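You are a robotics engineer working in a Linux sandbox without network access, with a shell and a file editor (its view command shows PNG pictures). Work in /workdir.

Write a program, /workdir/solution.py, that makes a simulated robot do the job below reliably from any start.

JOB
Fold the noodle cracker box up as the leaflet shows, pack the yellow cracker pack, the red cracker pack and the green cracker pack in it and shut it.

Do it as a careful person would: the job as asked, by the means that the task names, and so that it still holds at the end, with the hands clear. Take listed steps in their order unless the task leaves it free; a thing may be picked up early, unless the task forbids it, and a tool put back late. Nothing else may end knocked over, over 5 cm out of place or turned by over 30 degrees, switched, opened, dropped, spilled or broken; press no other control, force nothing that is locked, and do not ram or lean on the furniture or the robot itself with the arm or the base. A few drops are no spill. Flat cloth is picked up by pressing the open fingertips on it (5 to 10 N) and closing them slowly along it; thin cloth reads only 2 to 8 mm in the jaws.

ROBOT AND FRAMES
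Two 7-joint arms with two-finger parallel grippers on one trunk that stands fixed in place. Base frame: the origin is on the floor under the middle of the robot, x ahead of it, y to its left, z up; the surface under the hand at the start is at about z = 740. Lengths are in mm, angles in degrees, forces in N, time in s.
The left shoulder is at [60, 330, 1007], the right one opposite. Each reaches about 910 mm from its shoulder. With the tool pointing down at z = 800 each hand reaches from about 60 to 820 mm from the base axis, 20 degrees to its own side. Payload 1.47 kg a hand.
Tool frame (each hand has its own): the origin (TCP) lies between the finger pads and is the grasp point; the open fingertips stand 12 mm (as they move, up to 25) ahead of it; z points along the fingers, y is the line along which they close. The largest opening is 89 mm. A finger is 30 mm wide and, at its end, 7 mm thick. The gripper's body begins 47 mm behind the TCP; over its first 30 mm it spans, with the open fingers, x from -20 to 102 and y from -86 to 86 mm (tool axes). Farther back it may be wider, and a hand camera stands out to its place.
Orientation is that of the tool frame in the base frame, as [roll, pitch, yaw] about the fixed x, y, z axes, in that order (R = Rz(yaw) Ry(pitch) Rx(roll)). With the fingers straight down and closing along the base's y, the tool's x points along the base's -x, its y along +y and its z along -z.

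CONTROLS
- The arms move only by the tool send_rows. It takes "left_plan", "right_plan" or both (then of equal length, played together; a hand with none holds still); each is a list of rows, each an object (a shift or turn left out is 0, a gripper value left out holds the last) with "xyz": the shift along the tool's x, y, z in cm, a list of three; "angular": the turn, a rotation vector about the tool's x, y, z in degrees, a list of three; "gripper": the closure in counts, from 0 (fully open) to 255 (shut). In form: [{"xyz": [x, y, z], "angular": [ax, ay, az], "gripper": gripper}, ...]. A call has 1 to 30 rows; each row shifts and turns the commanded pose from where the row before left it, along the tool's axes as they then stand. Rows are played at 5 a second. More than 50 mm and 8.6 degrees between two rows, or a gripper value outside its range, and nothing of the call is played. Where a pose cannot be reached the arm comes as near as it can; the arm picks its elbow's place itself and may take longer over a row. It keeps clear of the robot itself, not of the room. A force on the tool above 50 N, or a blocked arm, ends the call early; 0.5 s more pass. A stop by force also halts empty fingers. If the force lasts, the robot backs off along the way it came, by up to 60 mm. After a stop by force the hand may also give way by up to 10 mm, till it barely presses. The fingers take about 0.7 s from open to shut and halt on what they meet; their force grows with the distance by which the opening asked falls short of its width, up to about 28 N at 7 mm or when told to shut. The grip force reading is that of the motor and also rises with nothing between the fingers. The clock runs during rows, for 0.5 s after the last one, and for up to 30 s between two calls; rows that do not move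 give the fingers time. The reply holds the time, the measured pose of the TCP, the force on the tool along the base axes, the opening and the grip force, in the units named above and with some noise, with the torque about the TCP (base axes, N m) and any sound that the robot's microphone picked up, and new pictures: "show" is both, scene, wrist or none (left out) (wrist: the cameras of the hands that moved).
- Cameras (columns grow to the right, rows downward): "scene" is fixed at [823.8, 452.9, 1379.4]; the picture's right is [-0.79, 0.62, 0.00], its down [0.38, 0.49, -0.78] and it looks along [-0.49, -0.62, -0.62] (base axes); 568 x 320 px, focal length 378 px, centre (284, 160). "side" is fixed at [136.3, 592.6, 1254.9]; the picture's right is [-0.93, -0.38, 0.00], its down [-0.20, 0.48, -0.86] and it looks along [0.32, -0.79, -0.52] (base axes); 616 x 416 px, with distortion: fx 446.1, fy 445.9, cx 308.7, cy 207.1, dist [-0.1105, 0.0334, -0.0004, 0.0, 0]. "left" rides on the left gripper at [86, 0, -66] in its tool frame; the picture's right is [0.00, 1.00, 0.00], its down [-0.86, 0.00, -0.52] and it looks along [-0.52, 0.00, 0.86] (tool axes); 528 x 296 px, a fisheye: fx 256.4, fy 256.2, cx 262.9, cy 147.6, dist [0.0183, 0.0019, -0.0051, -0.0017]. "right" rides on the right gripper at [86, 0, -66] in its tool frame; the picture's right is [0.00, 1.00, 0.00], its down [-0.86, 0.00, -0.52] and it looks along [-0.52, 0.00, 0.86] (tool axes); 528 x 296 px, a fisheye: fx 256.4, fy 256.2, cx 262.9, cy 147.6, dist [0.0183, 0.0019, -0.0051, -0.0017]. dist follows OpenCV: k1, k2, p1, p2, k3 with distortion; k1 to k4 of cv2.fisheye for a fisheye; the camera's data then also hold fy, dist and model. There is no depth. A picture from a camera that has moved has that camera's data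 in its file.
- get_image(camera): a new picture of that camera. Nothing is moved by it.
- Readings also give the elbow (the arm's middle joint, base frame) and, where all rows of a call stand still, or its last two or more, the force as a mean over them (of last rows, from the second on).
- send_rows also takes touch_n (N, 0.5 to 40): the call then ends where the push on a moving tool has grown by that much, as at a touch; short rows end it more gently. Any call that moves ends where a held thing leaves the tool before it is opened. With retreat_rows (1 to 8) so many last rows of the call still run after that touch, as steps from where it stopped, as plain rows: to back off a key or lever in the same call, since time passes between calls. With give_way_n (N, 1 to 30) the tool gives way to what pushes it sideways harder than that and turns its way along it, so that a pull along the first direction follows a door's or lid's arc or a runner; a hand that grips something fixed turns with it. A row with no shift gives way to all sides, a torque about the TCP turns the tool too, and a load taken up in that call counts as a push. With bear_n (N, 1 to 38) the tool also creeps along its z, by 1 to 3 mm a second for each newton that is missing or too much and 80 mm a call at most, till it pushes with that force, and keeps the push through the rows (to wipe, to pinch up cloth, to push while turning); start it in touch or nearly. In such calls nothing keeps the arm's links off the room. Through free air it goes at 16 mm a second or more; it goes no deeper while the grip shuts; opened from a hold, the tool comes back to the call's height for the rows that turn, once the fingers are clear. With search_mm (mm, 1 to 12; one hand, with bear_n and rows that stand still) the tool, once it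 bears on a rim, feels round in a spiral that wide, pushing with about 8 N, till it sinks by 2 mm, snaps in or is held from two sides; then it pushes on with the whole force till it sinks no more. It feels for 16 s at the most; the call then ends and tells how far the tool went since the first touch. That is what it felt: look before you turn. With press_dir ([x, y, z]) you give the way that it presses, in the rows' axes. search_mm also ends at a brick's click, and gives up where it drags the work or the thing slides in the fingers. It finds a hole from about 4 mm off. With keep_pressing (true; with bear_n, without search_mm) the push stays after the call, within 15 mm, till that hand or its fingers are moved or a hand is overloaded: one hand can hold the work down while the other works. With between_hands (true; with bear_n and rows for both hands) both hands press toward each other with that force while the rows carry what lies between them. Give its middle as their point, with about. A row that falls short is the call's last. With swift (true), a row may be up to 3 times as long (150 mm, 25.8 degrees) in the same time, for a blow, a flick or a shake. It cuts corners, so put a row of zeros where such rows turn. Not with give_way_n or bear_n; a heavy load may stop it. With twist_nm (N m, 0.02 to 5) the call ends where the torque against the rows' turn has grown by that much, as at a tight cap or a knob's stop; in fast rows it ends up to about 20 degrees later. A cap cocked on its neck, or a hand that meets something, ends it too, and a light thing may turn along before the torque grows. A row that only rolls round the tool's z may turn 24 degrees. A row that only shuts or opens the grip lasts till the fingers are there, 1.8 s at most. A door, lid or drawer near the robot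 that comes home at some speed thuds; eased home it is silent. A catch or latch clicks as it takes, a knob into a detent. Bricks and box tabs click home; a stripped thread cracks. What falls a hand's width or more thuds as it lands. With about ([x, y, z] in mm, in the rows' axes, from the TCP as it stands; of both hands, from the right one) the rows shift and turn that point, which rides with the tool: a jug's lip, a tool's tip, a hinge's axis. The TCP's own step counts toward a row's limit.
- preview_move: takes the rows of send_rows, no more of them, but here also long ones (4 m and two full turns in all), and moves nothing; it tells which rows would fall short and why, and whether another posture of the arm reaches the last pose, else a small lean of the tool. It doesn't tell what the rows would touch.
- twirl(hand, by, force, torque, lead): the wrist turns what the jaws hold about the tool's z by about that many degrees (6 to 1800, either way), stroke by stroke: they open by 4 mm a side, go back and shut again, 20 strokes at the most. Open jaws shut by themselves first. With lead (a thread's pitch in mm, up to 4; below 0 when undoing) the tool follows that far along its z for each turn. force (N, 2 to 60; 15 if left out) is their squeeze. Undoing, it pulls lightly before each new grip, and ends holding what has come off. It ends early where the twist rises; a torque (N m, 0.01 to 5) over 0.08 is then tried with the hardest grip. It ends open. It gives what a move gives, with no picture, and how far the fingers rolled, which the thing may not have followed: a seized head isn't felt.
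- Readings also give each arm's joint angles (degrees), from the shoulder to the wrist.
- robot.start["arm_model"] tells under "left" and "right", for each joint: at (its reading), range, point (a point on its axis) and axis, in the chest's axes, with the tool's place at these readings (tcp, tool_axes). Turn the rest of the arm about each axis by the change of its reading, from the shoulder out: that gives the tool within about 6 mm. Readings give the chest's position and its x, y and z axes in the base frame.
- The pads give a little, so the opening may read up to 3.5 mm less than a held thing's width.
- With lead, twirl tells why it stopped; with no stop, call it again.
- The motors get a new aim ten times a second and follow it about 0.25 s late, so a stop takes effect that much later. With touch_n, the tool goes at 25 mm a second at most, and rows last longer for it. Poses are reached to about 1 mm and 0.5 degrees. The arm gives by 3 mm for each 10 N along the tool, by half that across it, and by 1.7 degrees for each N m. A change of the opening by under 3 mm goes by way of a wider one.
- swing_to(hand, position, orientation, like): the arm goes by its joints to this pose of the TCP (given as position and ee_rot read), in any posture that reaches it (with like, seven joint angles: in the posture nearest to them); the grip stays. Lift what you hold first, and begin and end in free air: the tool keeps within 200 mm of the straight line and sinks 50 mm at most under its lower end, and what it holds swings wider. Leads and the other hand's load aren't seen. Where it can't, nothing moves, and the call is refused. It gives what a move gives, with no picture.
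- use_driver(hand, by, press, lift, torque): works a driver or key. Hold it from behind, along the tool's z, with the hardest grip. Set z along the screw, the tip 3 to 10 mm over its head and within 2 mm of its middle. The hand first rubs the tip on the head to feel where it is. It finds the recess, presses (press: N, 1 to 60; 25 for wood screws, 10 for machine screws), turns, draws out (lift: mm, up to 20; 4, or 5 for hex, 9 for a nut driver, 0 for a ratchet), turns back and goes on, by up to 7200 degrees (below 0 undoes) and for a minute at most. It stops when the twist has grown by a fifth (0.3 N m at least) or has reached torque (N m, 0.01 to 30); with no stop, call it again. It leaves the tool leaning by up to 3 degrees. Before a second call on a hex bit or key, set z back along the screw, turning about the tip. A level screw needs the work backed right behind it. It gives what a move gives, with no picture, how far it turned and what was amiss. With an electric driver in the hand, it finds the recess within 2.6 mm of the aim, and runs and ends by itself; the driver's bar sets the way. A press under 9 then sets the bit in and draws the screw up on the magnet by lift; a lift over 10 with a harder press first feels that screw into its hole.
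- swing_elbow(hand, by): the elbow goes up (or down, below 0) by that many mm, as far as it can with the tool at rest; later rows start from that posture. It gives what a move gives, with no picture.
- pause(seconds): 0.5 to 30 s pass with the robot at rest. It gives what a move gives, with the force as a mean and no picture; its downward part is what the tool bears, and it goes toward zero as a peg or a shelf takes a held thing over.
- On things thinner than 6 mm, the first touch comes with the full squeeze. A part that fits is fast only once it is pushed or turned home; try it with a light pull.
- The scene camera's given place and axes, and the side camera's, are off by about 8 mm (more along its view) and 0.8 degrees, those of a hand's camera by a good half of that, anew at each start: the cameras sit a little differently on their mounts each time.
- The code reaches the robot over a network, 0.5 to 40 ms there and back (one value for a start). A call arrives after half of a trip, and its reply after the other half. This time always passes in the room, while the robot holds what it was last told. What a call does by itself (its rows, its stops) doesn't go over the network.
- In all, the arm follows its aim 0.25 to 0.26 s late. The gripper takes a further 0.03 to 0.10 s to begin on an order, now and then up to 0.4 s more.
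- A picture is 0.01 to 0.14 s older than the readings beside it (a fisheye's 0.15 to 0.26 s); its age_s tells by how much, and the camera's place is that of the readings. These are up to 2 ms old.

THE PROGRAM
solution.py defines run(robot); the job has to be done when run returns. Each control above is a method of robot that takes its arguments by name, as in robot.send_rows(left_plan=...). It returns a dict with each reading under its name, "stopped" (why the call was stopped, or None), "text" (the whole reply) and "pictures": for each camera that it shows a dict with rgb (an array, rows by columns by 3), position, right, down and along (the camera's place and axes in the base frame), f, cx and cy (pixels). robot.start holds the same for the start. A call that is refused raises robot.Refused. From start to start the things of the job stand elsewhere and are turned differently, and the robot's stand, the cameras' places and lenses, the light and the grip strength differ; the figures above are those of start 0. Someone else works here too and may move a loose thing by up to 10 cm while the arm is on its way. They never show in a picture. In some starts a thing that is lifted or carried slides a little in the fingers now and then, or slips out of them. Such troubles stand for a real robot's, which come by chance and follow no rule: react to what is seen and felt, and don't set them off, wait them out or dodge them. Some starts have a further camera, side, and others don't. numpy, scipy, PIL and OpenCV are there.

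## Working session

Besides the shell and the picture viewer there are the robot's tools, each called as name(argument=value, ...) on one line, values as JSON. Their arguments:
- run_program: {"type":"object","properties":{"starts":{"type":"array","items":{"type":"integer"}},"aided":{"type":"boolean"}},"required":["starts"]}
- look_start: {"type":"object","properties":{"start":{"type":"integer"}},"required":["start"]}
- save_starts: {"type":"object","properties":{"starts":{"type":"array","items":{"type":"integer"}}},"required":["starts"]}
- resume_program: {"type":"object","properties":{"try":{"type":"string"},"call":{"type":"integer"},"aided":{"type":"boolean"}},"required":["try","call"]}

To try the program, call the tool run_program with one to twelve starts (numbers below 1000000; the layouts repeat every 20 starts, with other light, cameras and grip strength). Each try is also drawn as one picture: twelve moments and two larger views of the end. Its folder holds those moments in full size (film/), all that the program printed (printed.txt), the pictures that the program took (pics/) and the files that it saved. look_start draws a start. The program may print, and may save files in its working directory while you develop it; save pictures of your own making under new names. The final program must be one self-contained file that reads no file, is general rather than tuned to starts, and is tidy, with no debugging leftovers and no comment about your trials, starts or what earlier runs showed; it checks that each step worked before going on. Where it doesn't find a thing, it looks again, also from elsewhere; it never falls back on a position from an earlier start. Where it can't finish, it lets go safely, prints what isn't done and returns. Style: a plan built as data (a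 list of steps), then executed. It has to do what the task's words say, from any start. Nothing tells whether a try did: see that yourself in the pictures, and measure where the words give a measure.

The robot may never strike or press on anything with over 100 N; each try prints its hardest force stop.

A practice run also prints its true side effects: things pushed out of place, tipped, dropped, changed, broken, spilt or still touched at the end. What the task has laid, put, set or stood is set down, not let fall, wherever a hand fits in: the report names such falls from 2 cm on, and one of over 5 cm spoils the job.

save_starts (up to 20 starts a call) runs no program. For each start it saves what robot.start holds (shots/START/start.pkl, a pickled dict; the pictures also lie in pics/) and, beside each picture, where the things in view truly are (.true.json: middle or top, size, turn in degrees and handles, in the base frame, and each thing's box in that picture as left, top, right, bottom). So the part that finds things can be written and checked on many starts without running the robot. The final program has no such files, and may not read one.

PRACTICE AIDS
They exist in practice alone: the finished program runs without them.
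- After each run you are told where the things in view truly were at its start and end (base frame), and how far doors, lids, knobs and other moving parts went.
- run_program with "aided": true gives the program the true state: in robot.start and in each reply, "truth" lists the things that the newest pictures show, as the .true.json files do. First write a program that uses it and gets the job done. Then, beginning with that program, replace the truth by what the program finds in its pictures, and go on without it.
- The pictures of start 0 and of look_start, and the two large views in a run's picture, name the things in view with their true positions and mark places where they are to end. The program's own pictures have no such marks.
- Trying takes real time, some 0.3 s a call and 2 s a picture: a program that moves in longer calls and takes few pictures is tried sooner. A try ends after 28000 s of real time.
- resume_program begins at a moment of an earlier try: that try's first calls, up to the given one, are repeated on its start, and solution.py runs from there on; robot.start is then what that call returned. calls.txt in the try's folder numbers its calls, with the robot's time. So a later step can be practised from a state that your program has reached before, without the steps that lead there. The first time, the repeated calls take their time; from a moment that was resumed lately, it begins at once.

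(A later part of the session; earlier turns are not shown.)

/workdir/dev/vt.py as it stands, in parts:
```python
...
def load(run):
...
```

```bash
cd /workdir; for r in 040; do echo "## $r"; cut -c1-170 runs/${r}_start1/log.txt; done; echo; cut -c1-200 runs/042_start1/log.txt
```

```text
## 040
  4  369s low      R[ 106.6 -205.1    3.1] F[-0.3 -0.1  0.2] w70 box[0. 0. 2.]0/0 RS=91 LS=91 WT=83 IW=96 RBE=88 LBE=87 LW=19
  5  371s push     R[  99.2 -205.2    3.6] F[ 3.3  0.5 -0.2] w71 box[0. 0. 2.]0/0 RS=91 LS=91 WT=83 IW=96 RBE=88 LBE=87 LW=19
  6  371s push     R[  98.7 -205.2    4.1] F[5.1 0.2 1.7] w71 box[0. 0. 2.]0/0 RS=91 LS=91 WT=83 IW=96 RBE=88 LBE=87 LW=20
   shift -0.8
  7  374s second   R[  65.9 -205.1   31.4] F[ 5.  -0.   0.4] w71 box[0. 0. 2.]0/0 RS=91 LS=91 WT=83 IW=96 RBE=88 LBE=87 LW=85
  8  375s over     R[  69.4 -205.1   33.3] F[ 3.9 -0.3 -1.2] w40 box[0. 0. 2.]0/0 RS=91 LS=91 WT=83 IW=96 RBE=88 LBE=87 LW=106
  9  377s off      R[ 101.1 -205.5   76.3] F[ 0.6 -0.5  0.9] w60 box[0. 0. 2.]0/0 RS=91 LS=91 WT=83 IW=96 RBE=88 LBE=87 LW=53
 17  388s hold     L[  31.  -177.8    5.1] F[-3.1  6.5 24.1] w0 box[ 0.9 -2.1  2. ]0/0 RS=91 LS=91 WT=83 IW=96 RBE=88 LBE=87 LW=53
 21  392s low      R[-107.4 -205.     2.5] F[ 0.4 -0.2  0.5] w70 box[0. 0. 2.]0/0 RS=91 LS=91 WT=83 IW=96 RBE=88 LBE=87 LW=53
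 22  394s push     R[-100.6 -205.5    2.4] F[-4.9 -0.7  2.4] w71 box[0. 0. 2.]0/0 RS=91 LS=91 WT=83 IW=96 RBE=88 LBE=87 LW=53
 23  395s push     R[ -98.5 -205.3    2.6] F[-8.5 -4.4 -0.4] w72 box[ 2.  -0.1  2. ]0/0 RS=91 LS=91 WT=83 IW=96 RBE=88 LBE=87 RW=1 LW=53
 24  396s push     R[ -96.4 -205.3    2.9] F[-9.9 -3.5 -1.1] w72 box[ 4.  -0.3  2. ]0/0 RS=91 LS=91 WT=83 IW=96 RBE=88 LBE=87 RW=2 LW=53
 25  396s push     R[ -94.5 -205.2    3.6] F[-13.   -2.8  -0.6] w72 box[5.1 0.6 2. ]0/0 RS=91 LS=91 WT=83 IW=96 RBE=88 LBE=87 RW=3 LW=53
 26  397s push     R[ -93.  -205.4    3.7] F[-13.9  -2.5  -0.3] w72 box[7.1 0.5 2. ]0/0 RS=91 LS=91 WT=83 IW=96 RBE=88 LBE=87 RW=3 LW=53
 27  398s arc      R[ -91.5 -205.5    7.6] F[-13.7  -2.8  -0.4] w72 box[7.1 0.5 2. ]0/0 RS=91 LS=91 WT=83 IW=96 RBE=88 LBE=87 RW=9 LW=53
 28  399s arc      R[ -88.9 -205.3   16. ] F[-12.8  -3.2  -0.5] w72 box[8.1 0.4 2. ]0/0 RS=91 LS=91 WT=83 IW=96 RBE=88 LBE=87 RW=21 LW=53
 29  400s arc      R[ -86.2 -205.3   21.3] F[-13.   -3.8   1.6] w73 box[8.1 0.4 2. ]0/0 RS=91 LS=91 WT=83 IW=96 RBE=88 LBE=87 RW=29 LW=53
 30  402s arc      R[ -81.5 -205.3   26.9] F[-14.3  -2.7   4.9] w73 box[8.1 0.4 2. ]0/0 RS=91 LS=91 WT=83 IW=96 RBE=88 LBE=87 RW=41 LW=53
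 35  406s low      R[-106.7 -204.7    3.3] F[-0.4 -0.8 -0.5] w70 box[0. 0. 2.]0/0 RS=91 LS=91 WT=83 IW=96 RBE=88 LBE=87 RW=16 LW=53
 36  408s push     R[ -99.2 -204.4    3.7] F[-3.3  1.   0.8] w71 box[0. 0. 2.]0/0 RS=91 LS=91 WT=83 IW=96 RBE=88 LBE=87 RW=16 LW=53
 37  408s push     R[ -98.5 -204.5    4.2] F[-6.9  0.3  0.9] w71 box[0. 0. 2.]0/0 RS=91 LS=91 WT=83 IW=96 RBE=88 LBE=87 RW=17 LW=53
   shift -0.9
 38  411s second   R[ -66.7 -204.2   31.8] F[-5.6 -0.1  0.8] w71 box[0. 0. 2.]0/0 RS=91 LS=91 WT=83 IW=96 RBE=88 LBE=87 RW=83 LW=53
 39  412s over     R[ -71.2 -204.7   31.8] F[-3.9 -0.  -0.8] w40 box[0. 0. 2.]0/0 RS=91 LS=91 WT=83 IW=96 RBE=88 LBE=87 RW=101 LW=53
 40  414s off      R[-100.8 -205.    76.7] F[-0.3  0.1 -0.3] w60 box[0. 0. 2.]0/0 RS=91 LS=91 WT=83 IW=96 RBE=88 LBE=87 RW=52 LW=53
 47  424s hold     L[   0.9 -188.3    5.3] F[-3.3  6.  23.6] w0 box[ 0.9 -1.1  1. ]0/0 RS=91 LS=91 WT=83 IW=96 RBE=87 LBE=87 RW=52 LW=53
 51  428s low      R[   0.8 -309.4    2.3] F[ 1.5 -0.5  0.4] w70 box[0. 0. 1.]0/0 RS=91 LS=91 WT=83 IW=96 RBE=87 LBE=87 RW=52 LW=53
 52  429s push     R[   0.5 -302.1    2.1] F[-0.6 -2.2  1.2] w71 box[0. 0. 1.]0/0 RS=91 LS=91 WT=83 IW=96 RBE=87 LBE=87 RW=52 LW=53
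 53  430s push     R[   0.4 -301.2    2. ] F[ 2.1 -8.7  0.7] w72 box[0. 0. 1.]0/0 RS=91 LS=91 WT=83 IW=96 RBE=87 LBE=87 RW=52 LW=53
 54  431s push     R[   0.7 -300.7    2.3] F[  0.3 -13.5   0. ] w73 box[0. 0. 1.]0/0 RS=91 LS=91 WT=83 IW=96 RBE=87 LBE=87 RW=52 LW=53 FL=1
 55  432s push     R[   0.7 -300.3    2.1] F[  0.2 -16.4   1.5] w73 box[0. 0. 1.]0/0 RS=91 LS=91 WT=83 IW=96 RBE=87 LBE=87 RW=52 LW=53
 56  433s arc      R[   0.6 -300.     5.8] F[  0.2 -15.8  -0.6] w73 box[0. 0. 2.]0/0 RS=91 LS=91 WT=83 IW=96 RBE=87 LBE=87 RW=52 LW=53 FL=6
 57  434s arc      R[   0.8 -298.2   14.2] F[ -0.5 -15.4   0.5] w73 box[0. 0. 2.]0/0 RS=91 LS=91 WT=83 IW=96 RBE=87 LBE=87 RW=52 LW=53 FL=18
 58  435s arc      R[   0.6 -295.2   21.2] F[ -1.9 -13.9   2.3] w73 box[0. 0. 2.]0/0 RS=91 LS=91 WT=83 IW=96 RBE=87 LBE=87 RW=52 LW=53 FL=29
 59  436s arc      R[   0.6 -289.9   28.3] F[ -2.5 -12.6   4.6] w73 box[0. 0. 2.]0/0 RS=91 LS=91 WT=83 IW=96 RBE=87 LBE=87 RW=52 LW=53 FL=42
 64  440s low      R[   0.3 -308.9    2.9] F[ 0.5 -0.5  0. ] w70 box[0. 0. 2.]0/0 RS=91 LS=91 WT=83 IW=96 RBE=87 LBE=87 RW=52 LW=53 FL=16
 65  442s push     R[   0.7 -300.4    3.6] F[-0.2 -1.4 -0.5] w70 box[0. 0. 2.]0/0 RS=91 LS=91 WT=83 IW=96 RBE=87 LBE=87 RW=52 LW=53 FL=16
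 66  443s push     R[   0.7 -299.8    4.4] F[ 1.2 -5.2  0.8] w71 box[0. 0. 2.]0/0 RS=91 LS=91 WT=83 IW=96 RBE=87 LBE=87 RW=52 LW=53 FL=17
   shift -1.5
 67  446s second   R[   0.7 -272.7   30.4] F[ -0.7 -18.   -3. ] w70 box[0. 0. 2.]0/0 RS=91 LS=91 WT=83 IW=96 RBE=87 LBE=87 RW=52 LW=53 FL=76
 68  448s over     R[   3.4 -252.3   13.7] F[ -4.3 -18.5  11.5] w41 box[0. 0. 2.]0/0 RS=91 LS=91 WT=83 IW=96 RBE=87 LBE=87 RW=52 LW=53 FL=159
 69  449s press    R[   3.5 -252.     8.5] F[ -1.2 -17.2  10.1] w41 box[0. 0. 2.]0/0 RS=91 LS=91 WT=83 IW=96 RBE=87 LBE=87 RW=52 LW=53 FL=170
 70  454s held     R[   3.6 -252.     8.4] F[ -0.9 -16.8  10. ] w41 box[0. 0. 2.]0/0 RS=91 LS=91 WT=83 IW=96 RBE=87 LBE=87 RW=52 LW=53 FL=170
 71  456s off      R[   0.7 -300.5   76.8] F[-0.  -0.5  1. ] w60 box[ 0.9 -1.1  1. ]0/0 RS=91 LS=91 WT=83 IW=96 RBE=87 LBE=87 RW=52 LW=53 FL=99
 74  458s flat     L[  -1.2 -183.9   93. ] F[ 0.2 -0.1  0.2] w0 R[   0.9 -300.9   76.3] F[ 0.2 -0.3  0.1] w60 box[ 1.  -0.1  2. ]0/0 RS=91 LS=91 WT=83 IW=96 RBE=87 LBE=87
 79  466s grab     L[54.8 83.8 17. ] F[ 0.4  0.3 -0.1] w10 box[0. 0. 2.]0/0 RS=91 LS=91 FW=90 WT=83 IW=98 RBE=87 LBE=87 RW=52 LW?53 FL=99
 82  472s pinch    R[ -96.6 -228.9   18.3] F[0.7 1.9 2.7] w3 box[-0.1 -1.   2. ]0/0 RS=91 LS=91 FW=90 WT=83 IW=98 RBE=87 LBE=87 RW=90 LW?53 FL=99
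 84  480s pull     R[-97.5 -66.5 143.6] F[-1.3 -1.8  0.2] w3 box[0.1 1.  3. ]0/0 RS=91 LS=91 FW=90 WT=82 IW=98 RBE=89 LBE=89 BW=87 LID=5 RW=89 LW?53 FL=99
 85  480s up       L[55.6 84.3 17.2] F[ 1.4  1.8 -0.1] w10 R[-97.5 -66.5 143.6] F[-1.3 -1.8  0.2] w3 box[0.1 1.  3. ]0/0 RS=91 LS=91 FW=90 WT=82 IW=98 RBE=89 LBE=89 BW=87
 86  484s lid      R[ -96.5 -100.9  123.8] F[1.4 1.5 3.3] w3 box[ 0.9 -1.1  2. ]0/0 RS=91 LS=91 FW=90 WT=82 IW=98 RBE=88 LBE=87 BW=40 LID=55 RW=90 LW?53 FL=99
 87  484s lid      L[55.  82.5 17.6] F[-0.8 -2.5  0. ] w10 R[ -96.5 -100.9  123.8] F[1.4 1.5 3.3] w3 box[ 0.9 -1.1  2. ]0/0 RS=91 LS=91 FW=90 WT=82 IW=98 RBE=88 LBE=87 BW
 88  485s back     R[ -97.4 -129.1  130.2] F[ 0.6  1.3 -0.6] w3 box[-0.1 -1.   3. ]0/0 RS=91 LS=91 FW=90 WT=82 IW=98 RBE=88 LBE=87 BW=42 LID=33 RW=89 LW?53 FL=99
 89  487s let go   R[-105.  -130.5  131. ] F[ 0.1 -0.4 -0.1] w69 box[ 1.  -0.1  2. ]0/0 RS=91 LS=91 FW=90 WT=82 IW=99 RBE=88 LBE=87 BW=39 LID=25 RW=52 LW?53 FL=99
 94  491s raised   L[ 55.3  83.8 107.4] F[ 0.4 -0.3 -0.6] w40 R[-105.8  -84.   183.7] F[ 0.9  0.9 -1.3] w69 box[1.1 0.9 1. ]0/0 RS=91 LS=91 FW=90 WT=80 IW=99 RBE=88 LBE=8
 96  496s ready    L[129.4 -55.3 240.1] F[-0.1 -0.9 -0.7] w0 R[-150.  -120.9  240.1] F[ 0.2 -0.2  0.8] w0 box[0. 0. 1.]0/0 RS=91 LS=91 FW?90 WT=80 IW=99 RBE=88 LBE=87 BW=
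 97  498s above    L[130.8 -54.2 239.5] F[0.2 0.8 0.5] w0 R[-152.2 -143.1  233.8] F[-0.4  0.2 -0.1] w0 box[0. 0. 1.]0/0 RS=91 LS=91 FW?90 WT=80 IW=99 RBE=88 LBE=87 BW=39 
 98  499s beside   L[140.5 -42.2 161.3] F[0.9 0.3 0.2] w0 R[-157.9 -143.5  153.3] F[ 0.2 -0.3  0.3] w0 box[0. 0. 1.]0/0 RS=91 LS=91 FW?90 WT=80 IW=99 RBE=88 LBE=87 BW=39 
 99  502s squeeze  L[112.3 -70.3 151.5] F[-0.1 -0.4  0.1] w0 R[-117.9 -138.7  149.9] F[ 0.2 -0.1 -0. ] w0 box[0. 0. 1.]0/0 RS=91 LS=91 FW?90 WT=80 IW=99 RBE=88 LBE=87 BW=
101  502s seen     L[112.3 -70.3 151.5] F[-0.1 -0.4  0.1] w0 R[-117.9 -138.7  149.9] F[ 0.2 -0.1 -0. ] w0 box[0. 0. 1.]0/0 RS=91 LS=91 LFE=90 FW?90 WT=80 IW?99 RBE=88 LBE
102  504s 42/38    L[ 81.3 -45.8 159.3] F[-0.3  0.1  0.1] w0 R[-116.1  -99.7  158.1] F[0.3 0.4 0.2] w0 box[0. 0. 1.]0/0 RS=91 LS=91 LFE=90 FW?90 WT=80 IW?99 RBE=88 LBE=87
103  505s 48/50    L[ 48.8 -17.6 156.6] F[ 0.4  1.2 -0.5] w0 R[-116.6  -57.5  155.5] F[ 0.2  0.2 -0.1] w0 box[0. 0. 1.]0/0 RS=91 LS=91 LFE=90 FW?90 WT=80 IW=99 RBE=88 LBE
104  507s 57/51    L[ 29.2  -0.3 151.8] F[-0.4 -0.4  0. ] w0 R[-117.3  -31.1  151.4] F[-0.5  0.3  0.5] w0 box[0. 0. 1.]0/0 RS=91 LS=91 LFE=90 FW=90 WT=80 IW=99 RBE=88 LBE
105  508s 65/52    L[ 14.2  16.3 145. ] F[ 1.   0.1 -0.8] w0 R[-119.    -7.8  143.8] F[-0.3  0.   0.1] w0 box[0. 0. 1.]0/0 RS=91 LS=91 LFE=90 FW=90 WT=80 IW=99 RBE=88 LBE
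106  508s   seen   L[ 14.2  16.3 145. ] F[ 1.   0.1 -0.8] w0 R[-119.    -7.8  143.8] F[-0.3  0.   0.1] w0 box[0. 0. 1.]0/0 RS=91 LS=91 LFE=90 FW=90 WT=80 IW=99 RBE=88 LBE
107  509s 74/53    L[ -2.4  33.7 133.2] F[-0.6 -0.5  0. ] w0 R[-120.1   15.3  131.8] F[-0.7  0.2  0.5] w0 box[0. 0. 1.]0/0 RS=91 LS=91 LFE=90 FW=90 WT=80 IW=99 RBE=88 LBE
108  510s 82/54    L[-15.7  48.6 118.7] F[-0.1  0.5  0. ] w0 R[-121.4   34.8  117.7] F[-0.3 -1.  -0.2] w0 box[0. 0. 1.]0/0 RS=91 LS=91 LFE=90 FW=90 WT=80 IW=99 RBE=88 LBE
109  510s   seen   L[-15.7  48.6 118.7] F[-0.1  0.5  0. ] w0 R[-121.4   34.8  117.7] F[-0.3 -1.  -0.2] w0 box[0. 0. 1.]0/0 RS=91 LS=91 LFE=90 FW=90 WT=80 IW=99 RBE=88 LBE
110  512s 90/56    L[-26.1  64.3 100.3] F[ 0.2  0.8 -0.4] w0 R[-124.7   53.9   98.9] F[ 0.7 -0.6  0. ] w0 box[0. 0. 1.]0/0 RS=91 LS=91 LFE=90 FW=90 WT=80 IW=99 RBE=88 LBE
111  513s 90/64    L[-28.9  72.3  83.6] F[-0.1  0.6 -0.5] w0 R[-126.5   61.3   81.7] F[ 0.5 -0.3  0. ] w0 box[0. 0. 1.]0/0 RS=91 LS=91 LFE=90 FW=90 WT=80 IW=99 RBE=88 LBE
112  513s   seen   L[-28.9  72.3  83.6] F[-0.1  0.6 -0.5] w0 R[-126.5   61.3   81.7] F[ 0.5 -0.3  0. ] w0 box[0. 0. 1.]0/0 RS=91 LS=91 LFE=90 FW=90 WT=80 IW=99 RBE=88 LBE
113  514s 90/71    L[-29.2  77.8  69.2] F[ 0.6  1.1 -0.1] w0 R[-128.8   63.9   66.4] F[0.  0.1 0.1] w0 box[0. 0. 1.]0/0 RS=91 LS=91 LFE=90 FW=90 WT=80 IW=99 RBE=88 LBE=87
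114  515s 90/78    L[-27.6  81.2  54. ] F[-0.2  1.8 -0.1] w0 R[-130.6   65.    51.2] F[ 0.3  0.6 -0.4] w0 box[0. 0. 1.]0/0 RS=91 LS=91 LFE=90 FW=90 WT=80 IW=99 RBE=88 LBE
115  515s   seen   L[-27.6  81.2  54. ] F[-0.2  1.8 -0.1] w0 R[-130.6   65.    51.2] F[ 0.3  0.6 -0.4] w0 box[0. 0. 1.]0/0 RS=91 LS=91 LFE=90 FW=90 WT=80 IW=99 RBE=88 LBE
116  518s let go   L[-14.9  95.5 141.4] F[0.  0.2 0.9] w0 R[-161.    65.8  136.8] F[-0.4  0.   0.3] w0 box[0. 0. 1.]0/0 RS=91 LS=91 LFE=90 FW=90 WT=80 IW=99 RBE=88 LBE=87
119  520s free     L[-15.   95.8 141.5] F[ 0.  -0.  -0.2] w0 R[-161.    65.6  136.5] F[0.  0.1 0.2] w0 box[0. 0. 1.]0/0 RS=91 LS=91 LFE?90 FW=90 WT=80 IW=99 RBE=88 LBE=87
121  524s home     L[-38.  106.2 171.5] F[ 4.1 -2.6 -2.5] w0 R[-123.2   64.4   84.8] F[-3.2  2.7  1.8] w0 box[0. 0. 1.]0/0 RS=91 LS=91 LFE?90 FW=90 WT=80 IW=99 RBE=88 LBE
123  525s shut     L[-37.3 103.9 176.5] F[ 6.4 -4.4  5.4] w0 R[-131.3   64.8  180.9] F[-6.8  4.4 -5.7] w0 box[0. 0. 1.]0/0 RS=91 LS=91 LFE?90 FW=90 WT=80 IW=99 RBE=88 LBE
124  536s later    L[-37.2 104.1 176.4] F[ 6.6 -4.8  5.3] w0 R[-131.2   65.   180.9] F[-6.6  4.8 -5.3] w0 box[0. 0. 1.]0/0 RS=91 LS=91 LFE?90 FW=90 WT=80 IW=99 RBE=88 LBE
125  546s later    L[-37.2 104.1 176.4] F[ 6.6 -4.8  5.4] w0 R[-131.2   65.   180.9] F[-6.6  4.7 -5.2] w0 box[0. 0. 1.]0/0 RS=91 LS=91 LFE?90 FW=90 WT=80 IW=99 RBE=88 LBE
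126  557s later    L[-37.2 104.1 176.4] F[ 6.5 -4.8  5.2] w0 R[-131.2   65.   181. ] F[-6.5  4.7 -5.2] w0 box[0. 0. 1.]0/0 RS=91 LS=91 LFE?90 FW=90 WT=80 IW=99 RBE=88 LBE

  1  587s above    L[ 153.6 -109.8  166.7] F[ 0.6 -0.7 -1.1] w0 R[-153.9 -110.2  168. ] F[ 0.4 -0.   0.1] w0 box[0. 0. 1.]0/0 RS=91 LS=91 WT=78 RBE=88 LBE=87 BW=38 LID=25 RW=52 LW=53 FL=99
  2  588s beside   L[ 149.8 -163.5  146.6] F[0.  0.4 0.8] w0 R[-148.8 -164.7  146.7] F[ 0.6 -0.6 -1. ] w0 box[0. 0. 1.]0/0 RS=91 LS=91 WT=78 RBE=88 LBE=87 BW=38 LID=25 RW=52 LW=53 FL=99
  3  592s squeeze  L[ 114.3 -157.7  150.2] F[ 6.5  0.2 -0.1] w0 R[-111.2 -160.8  148.8] F[-7.3 -0.6  1.7] w0 box[ 1.  -0.1  1. ]0/0 RS=91 LS=91 WT=78 RBE=88 LBE=87 BW=41 LID=26 RW=90 LW=91 FL=99
  5  592s seen     L[ 114.3 -157.7  150.2] F[ 6.5  0.2 -0.1] w0 R[-111.2 -160.8  148.8] F[-7.3 -0.6  1.7] w0 box[ 1.  -0.1  1. ]0/0 RS=91 LS=91 LFE=90 WT?78 RBE=88 LBE=87 BW=41 LID=26 RW=90 LW=91 FL=9
  6  593s 42/38    L[ 114.1 -118.9  159.2] F[6.  0.5 0. ] w0 R[-111.3 -121.8  157.4] F[-6.2  0.3  0.7] w0 box[1.3 2.9 1. ]0/0 RS=91 LS=91 RFE=90 LFE=90 WT?78 RBE=88 LBE=87 BW=47 LID=35 RW=90 LW=93 FL=
  7  595s 48/50    L[113.7 -76.3 156.8] F[7.  0.2 0.2] w0 R[-111.   -78.7  154.7] F[-8.3  0.6  2.2] w0 box[1.3 3.9 1. ]0/0 RS=91 LS=91 RFE=90 LFE=90 WT?78 RBE=88 LBE=88 BW=52 LID=48 RW=90 LW=93 FL=99
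  8  596s 57/51    L[113.4 -50.1 152.4] F[ 7.5 -0.8  1. ] w0 R[-111.1  -52.4  150.5] F[-6.2  0.7 -0.1] w0 box[1.3 3.9 1. ]0/0 RS=91 LS=91 RFE=90 LFE=90 WT?78 RBE=88 LBE=88 BW=60 LID=50 RW=91 LW=93 FL=
  9  597s 65/52    L[113.5 -27.  144.7] F[6.9 0.7 0.7] w0 R[-111.3  -29.3  143.2] F[-7.5 -0.   1.9] w0 box[1.4 4.9 1. ]0/0 RS=91 LS=91 RFE=90 LFE=90 WT?78 RBE=88 LBE=88 BW=67 LID=52 RW=90 LW=94 FL=99
 10  597s   seen   L[113.5 -27.  144.7] F[6.9 0.7 0.7] w0 R[-111.3  -29.3  143.2] F[-7.5 -0.   1.9] w0 box[1.4 4.9 1. ]0/0 RS=91 LS=91 RFE=90 LFE=90 WT?78 RBE=88 LBE=88 BW=67 LID=52 RW=90 LW=94 FL=99
 11  599s 74/53    L[113.2  -4.1 132.4] F[ 6.5 -0.2  0.7] w0 R[-111.6   -6.3  130.8] F[-6.3  0.4  0.8] w0 box[1.3 3.9 1. ]0/0 RS=91 LS=91 RFE=90 LFE=90 WT=78 RBE=89 LBE=89 BW?67 LID=53 RW=90 LW=93 FL=
 12  600s 82/54    L[113.  16. 118.] F[ 7.3 -0.6 -0.6] w0 R[-111.7   13.9  116.6] F[-6.5  0.4  1.3] w0 box[1.3 3.9 2. ]0/0 RS=91 LS=91 RFE=90 LFE=90 WT=78 RBE=89 LBE=89 BW?67 LID=54 RW=90 LW=94 FL=99
 13  600s   seen   L[113.  16. 118.] F[ 7.3 -0.6 -0.6] w0 R[-111.7   13.9  116.6] F[-6.5  0.4  1.3] w0 box[1.3 3.9 2. ]0/0 RS=91 LS=91 RFE=90 LFE=90 WT=78 RBE=89 LBE=89 BW?67 LID=54 RW=90 LW=94 FL=99
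 14  601s 90/56    L[113.   33.3  99.3] F[ 5.8 -1.1  0. ] w0 R[-111.7   32.3   98.4] F[-7.2 -0.8  0.8] w0 box[0.5 6.  1. ]-1/0 RS=91 LS=91 RFE=90 LFE=90 WT=78 RBE=90 LBE=90 BW?67 LID=57 RW=90 LW=94 FL
 15  602s 90/64    L[112.6  41.   82.2] F[ 6.2  0.5 -0.3] w0 R[-111.7   39.3   81.2] F[-6.8 -0.6  2.4] w0 box[0.6 7.  1. ]0/0 RS=91 LS=91 RFE=90 LFE=90 WT=78 IW=101 RBE=90 LBE?90 BW?67 LID=66 RW=90 LW
 16  602s   seen   L[112.6  41.   82.2] F[ 6.2  0.5 -0.3] w0 R[-111.7   39.3   81.2] F[-6.8 -0.6  2.4] w0 box[0.6 7.  1. ]0/0 RS=91 LS=91 RFE=90 LFE=90 WT=78 IW=101 RBE=90 LBE?90 BW?67 LID=66 RW=90 LW
 17  603s 90/71    L[112.9  44.4  67.4] F[4.6 0.3 0.4] w0 R[-112.2   43.    66.2] F[-4.1 -0.   1.3] w0 box[0.6 7.  1. ]-1/0 RS=91 LS=91 RFE=90 LFE=90 WT=78 IW=101 RBE=90 LBE?90 BW?67 LID=73 RW=89 LW=9
 18  604s 90/78    L[113.   45.4  51.5] F[ 5.4  0.2 -1.1] w0 R[-111.9   44.3   50.7] F[-5.4  1.4  2.3] w0 box[0.6 7.  1. ]-1/0 RS=91 LS=91 RFE=90 LFE=90 FW=90 WT=78 IW=101 RBE?90 LBE?90 BW?67 LID=80 R
 19  604s   seen   L[113.   45.4  51.5] F[ 5.4  0.2 -1.1] w0 R[-111.9   44.3   50.7] F[-5.4  1.4  2.3] w0 box[0.6 7.  1. ]-1/0 RS=91 LS=91 RFE=90 LFE=90 FW=90 WT=78 IW=101 RBE?90 LBE?90 BW?67 LID=80 R
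 20  607s let go   L[149.7  43.9 109.1] F[0.2 0.1 0. ] w0 R[-150.4   43.4  109.3] F[ 0.   1.5 -0.8] w0 box[0.6 7.  1. ]-1/0 RS=91 LS=91 RFE=90 LFE=90 FW?90 WT=78 IW?101 RBE=90 LBE=90 BW?67 LID=80 RW=8
 23  610s free     L[149.8  44.  109.2] F[ 0.1 -0.1 -0. ] w0 R[-150.5   43.4  109.3] F[0.1 0.1 0. ] w0 box[0.6 7.  1. ]-1/0 RS=91 LS=91 RFE?90 LFE?90 FW=90 WT=78 IW=101 RBE=90 LBE=90 BW?67 LID=80 RW=8
 26  618s home     L[150.4 150.7 197.6] F[-0.2  0.1 -0.2] w0 R[-21.1  45.8  49.7] F[0.4 0.5 2.6] w0 box[0.6 7.  1. ]-1/0 RS=91 LS=91 RFE?90 LFE?90 FW=90 WT=78 IW=101 RBE=90 LBE?90 BW=90 LID=90 RW=88 L
 28  619s shut     L[150.4 150.7 197.5] F[-0.3  0.4 -0.6] w0 R[-22.1  45.5 149.9] F[-0.2  0.9 -0.1] w0 box[0.6 7.  1. ]-1/0 RS=91 LS=91 RFE?90 LFE?90 FW=90 WT=78 IW=101 RBE=90 LBE?90 BW=90 LID=90 RW=8
 29  630s later    L[150.4 150.7 197.5] F[ 0. -0.  0.] w0 R[-22.   45.4 149.5] F[-0.1 -0.  -0. ] w0 box[0.6 7.  1. ]-1/0 RS=91 LS=91 RFE?90 LFE?90 FW=90 WT=78 IW=101 RBE=90 LBE?90 BW=90 LID=90 RW=88 L
 30  640s later    L[150.4 150.7 197.5] F[0.  0.1 0. ] w0 R[-22.   45.4 149.5] F[-0. -0.  0.] w0 box[0.6 7.  1. ]-1/0 RS=91 LS=91 RFE?90 LFE?90 FW=90 WT=78 IW=101 RBE=90 LBE?90 BW=90 LID=90 RW=88 LW=8
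 31  651s later    L[150.4 150.7 197.5] F[-0.  0. -0.] w0 R[-22.   45.4 149.5] F[ 0.1  0.  -0. ] w0 box[0.6 7.  1. ]-1/0 RS=91 LS=91 RFE?90 LFE?90 FW=90 WT=78 IW=101 RBE=90 LBE?90 BW=90 LID=90 RW=88 L
```

```bash
cd /workdir; echo "## 028"; cut -c1-190 runs/028_start1/log.txt; tail -22 runs/028_start1/solution.py; echo "## 025"; cut -c1-170 runs/025_start1/log.txt | tail -45; tail -22 runs/025_start1/solution.py
```

```text
## 028
  0  270s start    L[ 0.6 79.2 14.3] F[-4.2  5.4  5.7] w17 R[ 15.  -58.4   5. ] F[-0.7  3.4 23.8] w0 box[0. 0. 1.]-0/0 RS=90 LS=90 RFE=90 LFE=90 FW=91 WT=35 IW=131 RBE=-35 LBE=-17
  2  271s up       L[ 2.7 77.2 13.7] F[0.3 1.6 4.1] w12 R[  8.6 -58.9  83.7] F[-0.8  0.7 -0.5] w0 box[ 2.4 -5.3  2. ]-0/1 RS=90 LS=90 RFE=90 LFE=90 FW=91 WT=47 IW=127 RBE=-35 LBE=-17 BW=-1
  4  275s over     L[ 2.9 77.7 12.8] F[1.9 0.3 3.3] w9 R[-71.5  79.9  70.3] F[-1.2 -0.5 -1.3] w0 box[ 2.4 -5.3  2. ]-0/0 RS=91 LS=91 RFE=90 LFE=90 FW=91 WT=58 IW=121 RBE=-35 LBE=-17
  5  277s press    L[ 2.3 77.5 12.7] F[2.4 0.9 2.9] w9 R[-72.2  80.5  60.6] F[-0.8  0.5  0.1] w0 box[ 1.3 -6.2  2. ]-0/0 RS=91 LS=91 RFE=90 LFE=90 FW=91 WT=59 IW=121 RBE=-35 LBE=-17
  6  278s press    L[ 2.3 77.5 12.7] F[2.1 0.6 2.4] w9 R[-72.   80.6  56.8] F[-2.2 -0.3  1. ] w0 box[ 1.3 -6.2  2. ]-0/0 RS=91 LS=91 RFE=90 LFE=90 FW=91 WT=59 IW=120 RBE=-35 LBE=-17
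  7  278s press    L[ 2.3 77.6 12.7] F[2.7 0.6 2.8] w9 R[-72.   80.8  54.4] F[-3.8 -2.   8.7] w0 box[ 1.3 -6.2  2. ]-0/0 RS=91 LS=91 RFE=90 LFE=90 FW=90 WT=59 IW=120 RBE=-35 LBE=-17
  8  279s press    L[ 2.5 77.9 12.6] F[3.1 1.3 3. ] w9 R[-71.9  81.3  53.9] F[-13.2  -4.5  25.6] w0 box[ 1.4 -5.2  3. ]-0/1 RS=91 LS=91 RFE=90 LFE=90 FW=90 WT=60 IW=120 RBE=-35 LBE=-17 BW=-1
  9  280s press    L[ 3.2 78.3 12.3] F[2.8 2.3 4.1] w9 R[-71.4  82.5  53.5] F[-19.2  -9.3  43.5] w0 box[ 2.4 -5.3  4. ]-0/2 RS=91 LS=91 RFE=90 LFE=90 FW=90 WT=61 IW=118 RBE=-35 LBE=-17 BW=-1
 12  283s held     L[ 3.9 78.6 12.4] F[3.9 1.8 2.9] w9 R[-70.4  82.7  53.5] F[-17.1  -7.9  41.5] w0 box[ 2.4 -5.3  4. ]-0/2 RS=91 LS=91 RFE=90 LFE=90 FW=90 WT=62 IW=118 RBE=-35 LBE=-17 BW=-1
 13  285s up       L[ 0.3 77.3 12.4] F[-0.3  1.5  4. ] w9 R[-90.    1.1 119.5] F[0.9 0.2 0.1] w0 box[-0.7 -6.   2. ]-0/0 RS=91 LS=91 RFE=90 LFE=90 FW=90 WT=61 IW=119 RBE=-35 LBE=-17
 14  286s open     L[ 1.2 77.8 11.6] F[-0.1 -0.3 -0.1] w31 R[-89.3   0.5 119.5] F[-0.1  0.1  0.1] w0 box[0.5 4.  2. ]-0/0 RS=91 LS=90 RFE=90 LFE=90 FW=87 WT=44 IW=107 RBE=-35 LBE=-17
 17  291s end      L[  1.4  78.5 111.5] F[-0.  0.  0.] w30 R[-89.3   0.5 119.5] F[ 0.   0.1 -0.1] w0 box[ -1.3 -10.9   2. ]-0/0 RS=90 LS=88 RFE=88 LFE=86 FW=52 WT=34 IW=80 RBE=-35 LBE=-17
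        else:
            d=L-r
            for ts,want in (((4,8,14),14),((18,22),17),((26,30),19),((35,39),18),((44,48),0)):
                b.go('arc',**{h:[P((L-d)*cos(t),z+L*sin(t)-max(0,d-4)*0.7*sin(max(t-14,0))) for t in ts]},step=5)
                t=ts[-1]; c=(b.B.T@b.F[h])@V(0,cos(t),sin(t))
                if (b.B.T@b.F[h])[1]<2.5: break
                done=t>35
                if want: d+=np.clip((want-c)/1.6,-2,3)
        b.go('',**{h:[P(L-6,40),P(L+7,36)]}); b.true_frame()
    raise RuntimeError('lift')
def main(b):
    b.true_frame(); b.both=True; b.show('start'); b.cw['left']=0
    b.up('right',30); b.up('right',60); b.show('up')
    R=ori(-90,(-25,0))
    b.at('over',right=[((-78,40,100),R,0),((-72,80,70),R,0)])
    for z in (60,56,52,48,44,40,37):
        b.go('press',right=[((-72,80,z),R,0)],step=2)
        if b.F['right'][2]>38: break
    b.pic('left'); b.pic('right'); b.wait(2); b.show('held')
    b.go('up',right=[((-72,80,70),R,0),((-90,0,120),R,0)],step=15)
    t,R,w=b.cur('left')
    b.go('open',left=[(t,R,30)],settle=3); b.up('left',100); b.pic('left'); b.wait(2); b.show('end')
## 025
  4  196s low      L[  0.4 158.4   2.4] F[-0.4 -0.6 -0.1] w70 box[0. 0. 1.]-0/0 RS=82 LS=83 RFE=78 LFE=78 RBE=-35 LBE=-17
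  5  197s push     L[ -0.3 151.6   2.6] F[-0.   2.2  0.6] w71 box[0. 0. 1.]-0/0 RS=82 LS=83 RFE=78 LFE=78 RBE=-35 LBE=-17
  6  198s push     L[  0.1 150.7   2.2] F[-0.9  9.2  3.5] w72 box[0. 0. 1.]-0/0 RS=82 LS=83 RFE=78 LFE=78 RBE=-35 LBE=-17
  7  199s push     L[  0.5 150.2   2. ] F[-1.3 10.9  2. ] w72 box[-0.1 -1.   1. ]-0/0 RS=82 LS=83 RFE=78 LFE=78 RBE=-35 LBE=-17
  8  200s arc      L[  0.4 148.7  13.5] F[0.9 9.7 0.8] w72 box[-0.1 -1.   1. ]-0/0 RS=82 LS=83 RFE=78 LFE=78 FW=3 WT=4 IW=4 RBE=-35 LBE=-17
  9  201s arc      L[  0.4 146.4  18.6] F[-0.6 10.8  1.4] w73 box[ 0.7 -2.1  1. ]-0/0 RS=82 LS=83 RFE=78 LFE=78 FW=3 WT=7 IW=7 RBE=-35 LBE=-17
 10  202s arc      L[  1.  142.2  23.3] F[-1.1 14.9  3. ] w74 box[ 0.6 -3.1  1. ]-0/0 RS=82 LS=83 RFE=78 LFE=78 FW=1 WT=12 IW=11 RBE=-35 LBE=-17
 11  203s arc      L[  1.  138.4  28.8] F[-0.8 15.8  5.9] w74 box[ 0.6 -3.1  1. ]-0/0 RS=82 LS=83 RFE=78 LFE=78 WT=15 IW=18 RBE=-35 LBE=-17
 12  204s arc      L[  1.  133.3  34.7] F[-1.8 14.6  7.6] w74 box[ 0.5 -4.1  1. ]-0/0 RS=82 LS=83 RFE=78 LFE=78 WT=15 IW=28 RBE=-35 LBE=-17
 17  209s low      L[ -0.4 157.9   2.6] F[ 0.4 -0.2  0. ] w70 box[0.1 1.  1. ]-0/0 RS=82 LS=83 RFE=78 LFE=78 WT=1 IW=8 RBE=-35 LBE=-17
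 18  210s push     L[ -0.8 151.4   2.4] F[0.1 2.8 1.1] w71 box[0.1 1.  1. ]-0/0 RS=82 LS=83 RFE=78 LFE=78 WT=1 IW=8 RBE=-35 LBE=-17
 19  211s push     L[ -1.  150.6   2.2] F[-0.7  8.4  1.6] w72 box[0.1 1.  1. ]-0/0 RS=82 LS=83 RFE=78 LFE=78 WT=1 IW=8 RBE=-35 LBE=-17
 20  212s push     L[ -1.  150.2   2.1] F[-3.3 11.5  1.9] w73 box[0.1 1.  1. ]-0/0 RS=82 LS=83 RFE=78 LFE=78 WT=1 IW=8 RBE=-35 LBE=-17
 21  214s second   L[ -0.8 137.2  35. ] F[-1.7  8.2  2.7] w72 box[1.1 0.9 1. ]-0/0 RS=82 LS=83 RFE=78 LFE=78 FW=5 WT=15 IW=26 RBE=-35 LBE=-17
 22  216s up       L[  0.2 108.6  37.5] F[0.5 4.4 2.8] w72 box[1.1 0.9 1. ]-0/0 RS=82 LS=83 RFE=78 LFE=78 FW=4 WT=14 IW=68 RBE=-35 LBE=-17
 23  217s over     L[-0.1 88.3 35.7] F[-0.5  4.1  0.9] w72 box[1.1 0.9 1. ]-0/0 RS=82 LS=83 RFE=78 LFE=78 FW=7 WT=14 IW=105 RBE=-35 LBE=-17
 24  220s over     L[ 0.  80.6 20.2] F[-0.4  3.1  2.8] w71 box[1.1 0.9 1. ]-0/0 RS=82 LS=83 RFE=78 LFE=78 WT=12 IW=138 RBE=-35 LBE=-17
 25  222s off      L[ -0.6 136.7  77. ] F[-0.7  0.5  0.2] w70 box[1.1 0.9 1. ]-0/0 RS=82 LS=83 RFE=78 LFE=78 FW=1 WT=4 IW=74 RBE=-35 LBE=-17
 29  226s pinch    L[ -0.7 141.6  19.6] F[ 0.  -1.1  0.4] w3 box[0. 0. 1.]-0/0 RS=82 LS=83 RFE=78 LFE=78 FW=1 WT=5 IW=84 RBE=-35 LBE=-17
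 30  229s pull     L[ -0.5 111.2  64.3] F[-1.2  3.8 -1.5] w3 box[0. 0. 2.]-0/1 RS=83 LS=82 RFE=83 LFE=82 FW=55 WT=4 IW=51 RBE=-35 LBE=-17 BW=1
 31  231s let go   L[  0.  131.4  46.8] F[ 0.1  0.1 -0. ] w70 box[0. 0. 1.]-0/0 RS=83 LS=82 RFE=78 LFE=78 FW=24 WT=3 IW=65 RBE=-35 LBE=-17
 32  233s behind   L[ -0.6 111.8  19.2] F[1.  0.2 0.2] w70 box[0. 0. 1.]-0/0 RS=83 LS=82 RFE=78 LFE=78 FW=24 WT=3 IW=65 RBE=-35 LBE=-17
 33  235s up       L[ 0.5 57.7 38.6] F[0.2 3.9 0.4] w70 box[0. 0. 1.]-0/0 RS=82 LS=80 RFE=88 LFE=88 FW=84 WT=3 IW=65 RBE=-35 LBE=-17
 35  238s lean     L[-0.3 66.  60.4] F[-0.2  3.3 -1.2] w73 box[0. 0. 1.]-0/0 RS=82 LS=80 RFE=88 LFE=88 FW=81 WT=3 IW=65 RBE=-35 LBE=-17
 36  239s roll160  L[-0.3 68.3 50.1] F[-1.   3.4  0.8] w57 box[0. 0. 1.]-0/0 RS=82 LS=80 RFE=88 LFE=88 FW=84 WT=4 IW=75 RBE=-35 LBE=-17
 37  240s roll180  L[ 0.  66.1 41.6] F[ 1.   3.3 -0.2] w54 box[0. 0. 1.]-0/0 RS=82 LS=80 RFE=89 LFE=88 FW=85 WT=4 IW=86 RBE=-35 LBE=-17
    (held-thing stop, going on)
 39  242s roll200  L[ 0.1 64.8 34.6] F[-1.4  5.2  2.8] w51 box[0. 0. 1.]-0/0 RS=82 LS=80 RFE=89 LFE=89 FW=87 WT=3 IW=74 RBE=-35 LBE=-17
 40  243s roll220  L[ 0.  67.  30.4] F[-1.1  7.6  9.7] w47 box[0. 0. 1.]-0/0 RS=82 LS=80 RFE=89 LFE=89 FW=86 WT=1 IW=87 RBE=-35 LBE=-17
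 41  244s roll235  L[ 0.1 67.2 29.3] F[-1.3  3.6 13.6] w47 box[0. 0. 1.]-0/0 RS=82 LS=80 RFE=89 LFE=89 FW=87 IW=89 RBE=-35 LBE=-17
 42  245s roll248  L[ 0.1 71.  29.2] F[-1.8  3.5 14.2] w47 box[0. 0. 1.]-0/0 RS=82 LS=80 RFE=88 LFE=88 FW=83 WT=2 IW=92 RBE=-35 LBE=-17
 43  246s roll258  L[ 0.1 74.3 28.4] F[-1.5  4.5 14.7] w47 box[0. 0. 1.]-0/0 RS=82 LS=80 RFE=87 LFE=87 FW=79 WT=4 IW=93 RBE=-35 LBE=-17
 44  246s roll265  L[ 0.1 77.8 27.5] F[-1.4  4.4 12.8] w47 box[0. 0. 1.]-0/0 RS=82 LS=80 RFE=87 LFE=86 FW=75 WT=5 IW=97 RBE=-35 LBE=-17
 45  247s roll270  L[ 0.2 79.3 27.1] F[-0.1  3.3 10.4] w47 box[0. 0. 1.]-0/0 RS=82 LS=80 RFE=86 LFE=86 FW=74 WT=5 IW=98 RBE=-35 LBE=-17
 47  248s squeeze  L[ 0.1 78.5 27.3] F[-1.7  5.2 14.1] w47 box[0. 0. 1.]-0/0 RS=82 LS=80 RFE=86 LFE=86 FW=75 WT=5 IW=98 RBE=-35 LBE=-17
                b.go('arc',**{h:[P((L-d)*cos(t),z+L*sin(t)-max(0,d-4)*0.7*sin(max(t-14,0))) for t in ts]},step=5)
                t=ts[-1]; c=(b.B.T@b.F[h])@V(0,cos(t),sin(t))
                if (b.B.T@b.F[h])[1]<2.5: break
                done=t>35
                if want: d+=np.clip((want-c)/1.6,-2,3)
        b.go('',**{h:[P(L-6,40),P(L+7,36)]}); b.true_frame()
    raise RuntimeError('lift')
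def main(b):
    b.true_frame(); h='left'
    P=lift_inner(b,h)
    b.go('up',left=[P(12,36),P(0,35)],step=8)
    b.go('over',left=[P(1+37*cos(t),3+37*sin(t)) for t in (110,125)],step=8)
    b.go('over',left=[P(1+35*cos(140),3+35*sin(140)),P(1+32*cos(152),2+32*sin(152))],step=8,settle=8)
    b.go('off',left=[P(-5,38),P(25,40),P(30,75)],step=20)
    b.pic('left'); b.true_frame()
    raise_front(b,'left'); b.pic('left')
    b.go('lean',left=[AB(91,36,42,72)],step=8); 
    for phi,s,l in ((160,38,38),(180,40,25),(200,42,12),(220,42,3),(235,41,0),(248,39,0),(258,37,0),(265,35,0),(270,34,0)):
        b.go(f'roll{phi}',left=[rollway(phi,s,l)],step=4,astep=5)
        if b.F[h][2]>25: b.pic(h); raise RuntimeError('jam')
    b.pic(h)
    b.go('squeeze',left=[AB(83,17,0,0)],settle=3); b.pic(h)
```

```bash
cd /workdir; python3 - <<'E'
import pickle
D=pickle.load(open('runs/029_start1/log.pkl','rb'))
r=D['hist'][7]
for k,v in r.items():
    if k=='truth':
        for t in v: print('   ',t)
    else: print(k,':',str(v)[:400])
print(D['hist'][6].keys())
E
ls shots | tr '\n' ' '; cat dev/view.py
```

```text
stopped : None
text : clock: 285.6
left_position: [389.4, -144.3, 773.6]
left_ee_rot: [179.8, 0.5, 7.0]
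left_wrist_force: [4.6, 5.7, 4.1]
left_mean force: [3.98, 5.59, 3.65]
left_torque: [-0.09, 0.41, -0.18]
left_grip_width: 9.9
left_grip_force: 13.5
left_joint angles: [47.7, 35.4, 8.3, 101.7, -6.2, 43.5, 66.0]
left_elbow: [198.4, 168.8, 1217.6]
right_position: [306.4, -153.9, 813.8]
right_ee_rot: [-154.4, 0.1, -83.0]

clock : 285.6
left_position : [389.4, -144.3, 773.6]
left_ee_rot : [179.8, 0.5, 7.0]
left_wrist_force : [4.6, 5.7, 4.1]
left_mean force : [3.98, 5.59, 3.65]
left_torque : [-0.09, 0.41, -0.18]
left_grip_width : 9.9
left_grip_force : 13.5
left_joint angles : [47.7, 35.4, 8.3, 101.7, -6.2, 43.5, 66.0]
left_elbow : [198.4, 168.8, 1217.6]
right_position : [306.4, -153.9, 813.8]
right_ee_rot : [-154.4, 0.1, -83.0]
right_wrist_force : [-16.3, -10.3, 35.5]
right_mean force : [-16.9, -10.66, 36.16]
right_torque : [-0.38, -0.16, -0.09]
right_grip_width : 0.1
right_grip_force : 15.5
right_joint angles : [20.6, -23.3, 12.3, 175.3, -53.9, 7.4, 168.3]
right_elbow : [-8.7, -343.6, 1295.8]
chest position : [-0.8, 0.1, 1007.1]
chest axes : [[1.0, 0.0, 0.0007], [0.0, 1.0, -0.0001], [-0.0007, 0.0001, 1.0]]
heard : click, click
    {'name': 'noodle cracker box', 'centre': [398.0, -228.0, 743.0], 'size': [203.0, 173.0, 3.0], 'yaw': -173.0, 'tilt': 1, 'foot_top_z': [740.0, 745.0]}
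    {'name': 'yellow cracker pack', 'centre': [407.0, 53.0, 750.0], 'size': [125.0, 52.0, 20.0], 'yaw': 23.0, 'tilt': 0, 'foot_top_z': [740.0, 760.0]}
    {'name': 'noodle cracker box inside', 'top': [398.0, -229.0, 744.0], 'size': [176.0, 136.0], 'yaw': -173.0}
    {'name': 'red cracker pack', 'centre': [385.0, 191.0, 750.0], 'size': [125.0, 52.0, 20.0], 'yaw': -15.0, 'tilt': 0, 'foot_top_z': [740.0, 760.0]}
    {'name': 'green cracker pack', 'centre': [566.0, 61.0, 750.0], 'size': [125.0, 52.0, 20.0], 'yaw': -132.0, 'tilt': 0, 'foot_top_z': [740.0, 760.0]}
    {'name': 'noodle cracker box inner wall', 'centre': [389.0, -148.0, 767.0], 'handles': [[389.0, -148.0, 751.0]], 'moves': 'turns', 'axis': [0.99, 0.11, 0.0], 'pivot': [389.0, -147.0, 791.0], 'now': 100.1, 'shut_open': [90.0, 0.0]}
    {'name': 'noodle cracker box front wall', 'centre': [388.0, -141.0, 766.0], 'moves': 'turns', 'axis': [0.99, 0.11, 0.0], 'pivot': [388.0, -142.0, 741.0], 'now': 89.6, 'shut_open': [90.0, 0.0]}
    {'name': 'noodle cracker box wall top', 'centre': [389.0, -144.0, 790.0], 'moves': 'turns', 'axis': [0.99, 0.11, 0.0], 'pivot': [388.0, -141.0, 789.0], 'now': 80.3, 'shut_open': [90.0, 0.0]}
    {'name': 'noodle cracker box right front ear', 'centre': [317.0, -153.0, 765.0], 'handles': [[340.0, -150.0, 760.0]], 'moves': 'turns', 'axis': [-0.01, -0.02, -1.0], 'pivot': [288.0, -156.0, 766.0], 'now': 89.6, 'shut_open': [90.0, 0.0]}
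    {'name': 'noodle cracker box left front ear', 'centre': [460.0, -136.0, 765.0], 'handles': [[438.0, -139.0, 755.0]], 'moves': 'turns', 'axis': [-0.01, 0.01, 1.0], 'pivot': [489.0, -133.0, 766.0], 'now': 89.6, 'shut_open': [90.0, 0.0]}
    {'name': 'noodle cracker box right side', 'centre': [298.0, -239.0, 767.0], 'moves': 'turns', 'axis': [-0.11, 0.99, -0.01], 'pivot': [297.0, -239.0, 743.0], 'now': 90.9, 'shut_open': [90.0, 0.0]}
    {'name': 'noodle cracker box left side', 'centre': [499.0, -216.0, 767.0], 'moves': 'turns', 'axis': [0.11, -0.99, 0.01], 'pivot': [499.0, -216.0, 743.0], 'now': 90.7, 'shut_open': [90.0, 0.0]}
    {'name': 'noodle cracker box back wall', 'centre': [411.0, -338.0, 744.0], 'moves': 'turns', 'axis': [-0.99, -0.11, 0.0], 'pivot': [408.0, -314.0, 744.0], 'now': -0.9, 'shut_open': [90.0, 0.0]}
    {'name': 'noodle cracker box right back ear', 'centre': [294.0, -345.0, 768.0], 'handles': [[284.0, -363.0, 765.0]], 'moves': 'turns', 'axis': [0.01, 0.02, 1.0], 'pivot': [307.0, -321.0, 769.0], 'now': -35.2, 'shut_open': [90.0, 0.0]}
    {'name': 'noodle cracker box left back ear', 'centre': [519.0, -323.0, 768.0], 'handles': [[527.0, -342.0, 759.0]], 'moves': 'turns', 'axis': [0.01, -0.01, -1.0], 'pivot': [508.0, -298.0, 769.0], 'now': -16.7, 'shut_open': [90.0, 0.0]}
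    {'name': 'noodle cracker box lid', 'centre': [423.0, -443.0, 743.0], 'moves': 'turns', 'axis': [-0.99, -0.11, 0.0], 'pivot': [413.0, -361.0, 744.0], 'now': -0.6, 'shut_open': [90.0, 0.0]}
dict_keys(['stopped', 'text', 'taken', 'truth'])
0 1 10 11 12 13 14 15 16 17 18 19 2 3 4 5 6 7 8 9 import pickle,cv2,numpy as np,sys,glob
d=sorted(glob.glob('/workdir/runs/*'))[-1] if sys.argv[1]=='-' else glob.glob('/workdir/runs/'+sys.argv[1]+'*')[0]
P=pickle.load(open(d+'/log.pkl','rb'))['pics']
idx=[int(a) for a in sys.argv[3:]] or range(len(P)); sc=float(sys.argv[2])
ims=[]
for i in idx:
    im=cv2.resize(P[i]['rgb'],(int(528*sc),int(296*sc)),interpolation=cv2.INTER_CUBIC)
    if P[i]['cam'] in('left','right'): im=im[::-1,::-1].copy()
    cv2.putText(im,f"{i}:{P[i]['n']}{P[i]['cam']}",(5,15),0,0.5,(255,0,255),1); ims.append(im)
k=2 if sc>1.1 else 3
k=min(k,len(ims))
while len(ims)%k: ims.append(ims[0]*0)
cv2.imwrite('/workdir/pics/v.png',np.vstack([np.hstack(ims[i:i+k]) for i in range(0,len(ims),k)])[...,::-1])
```

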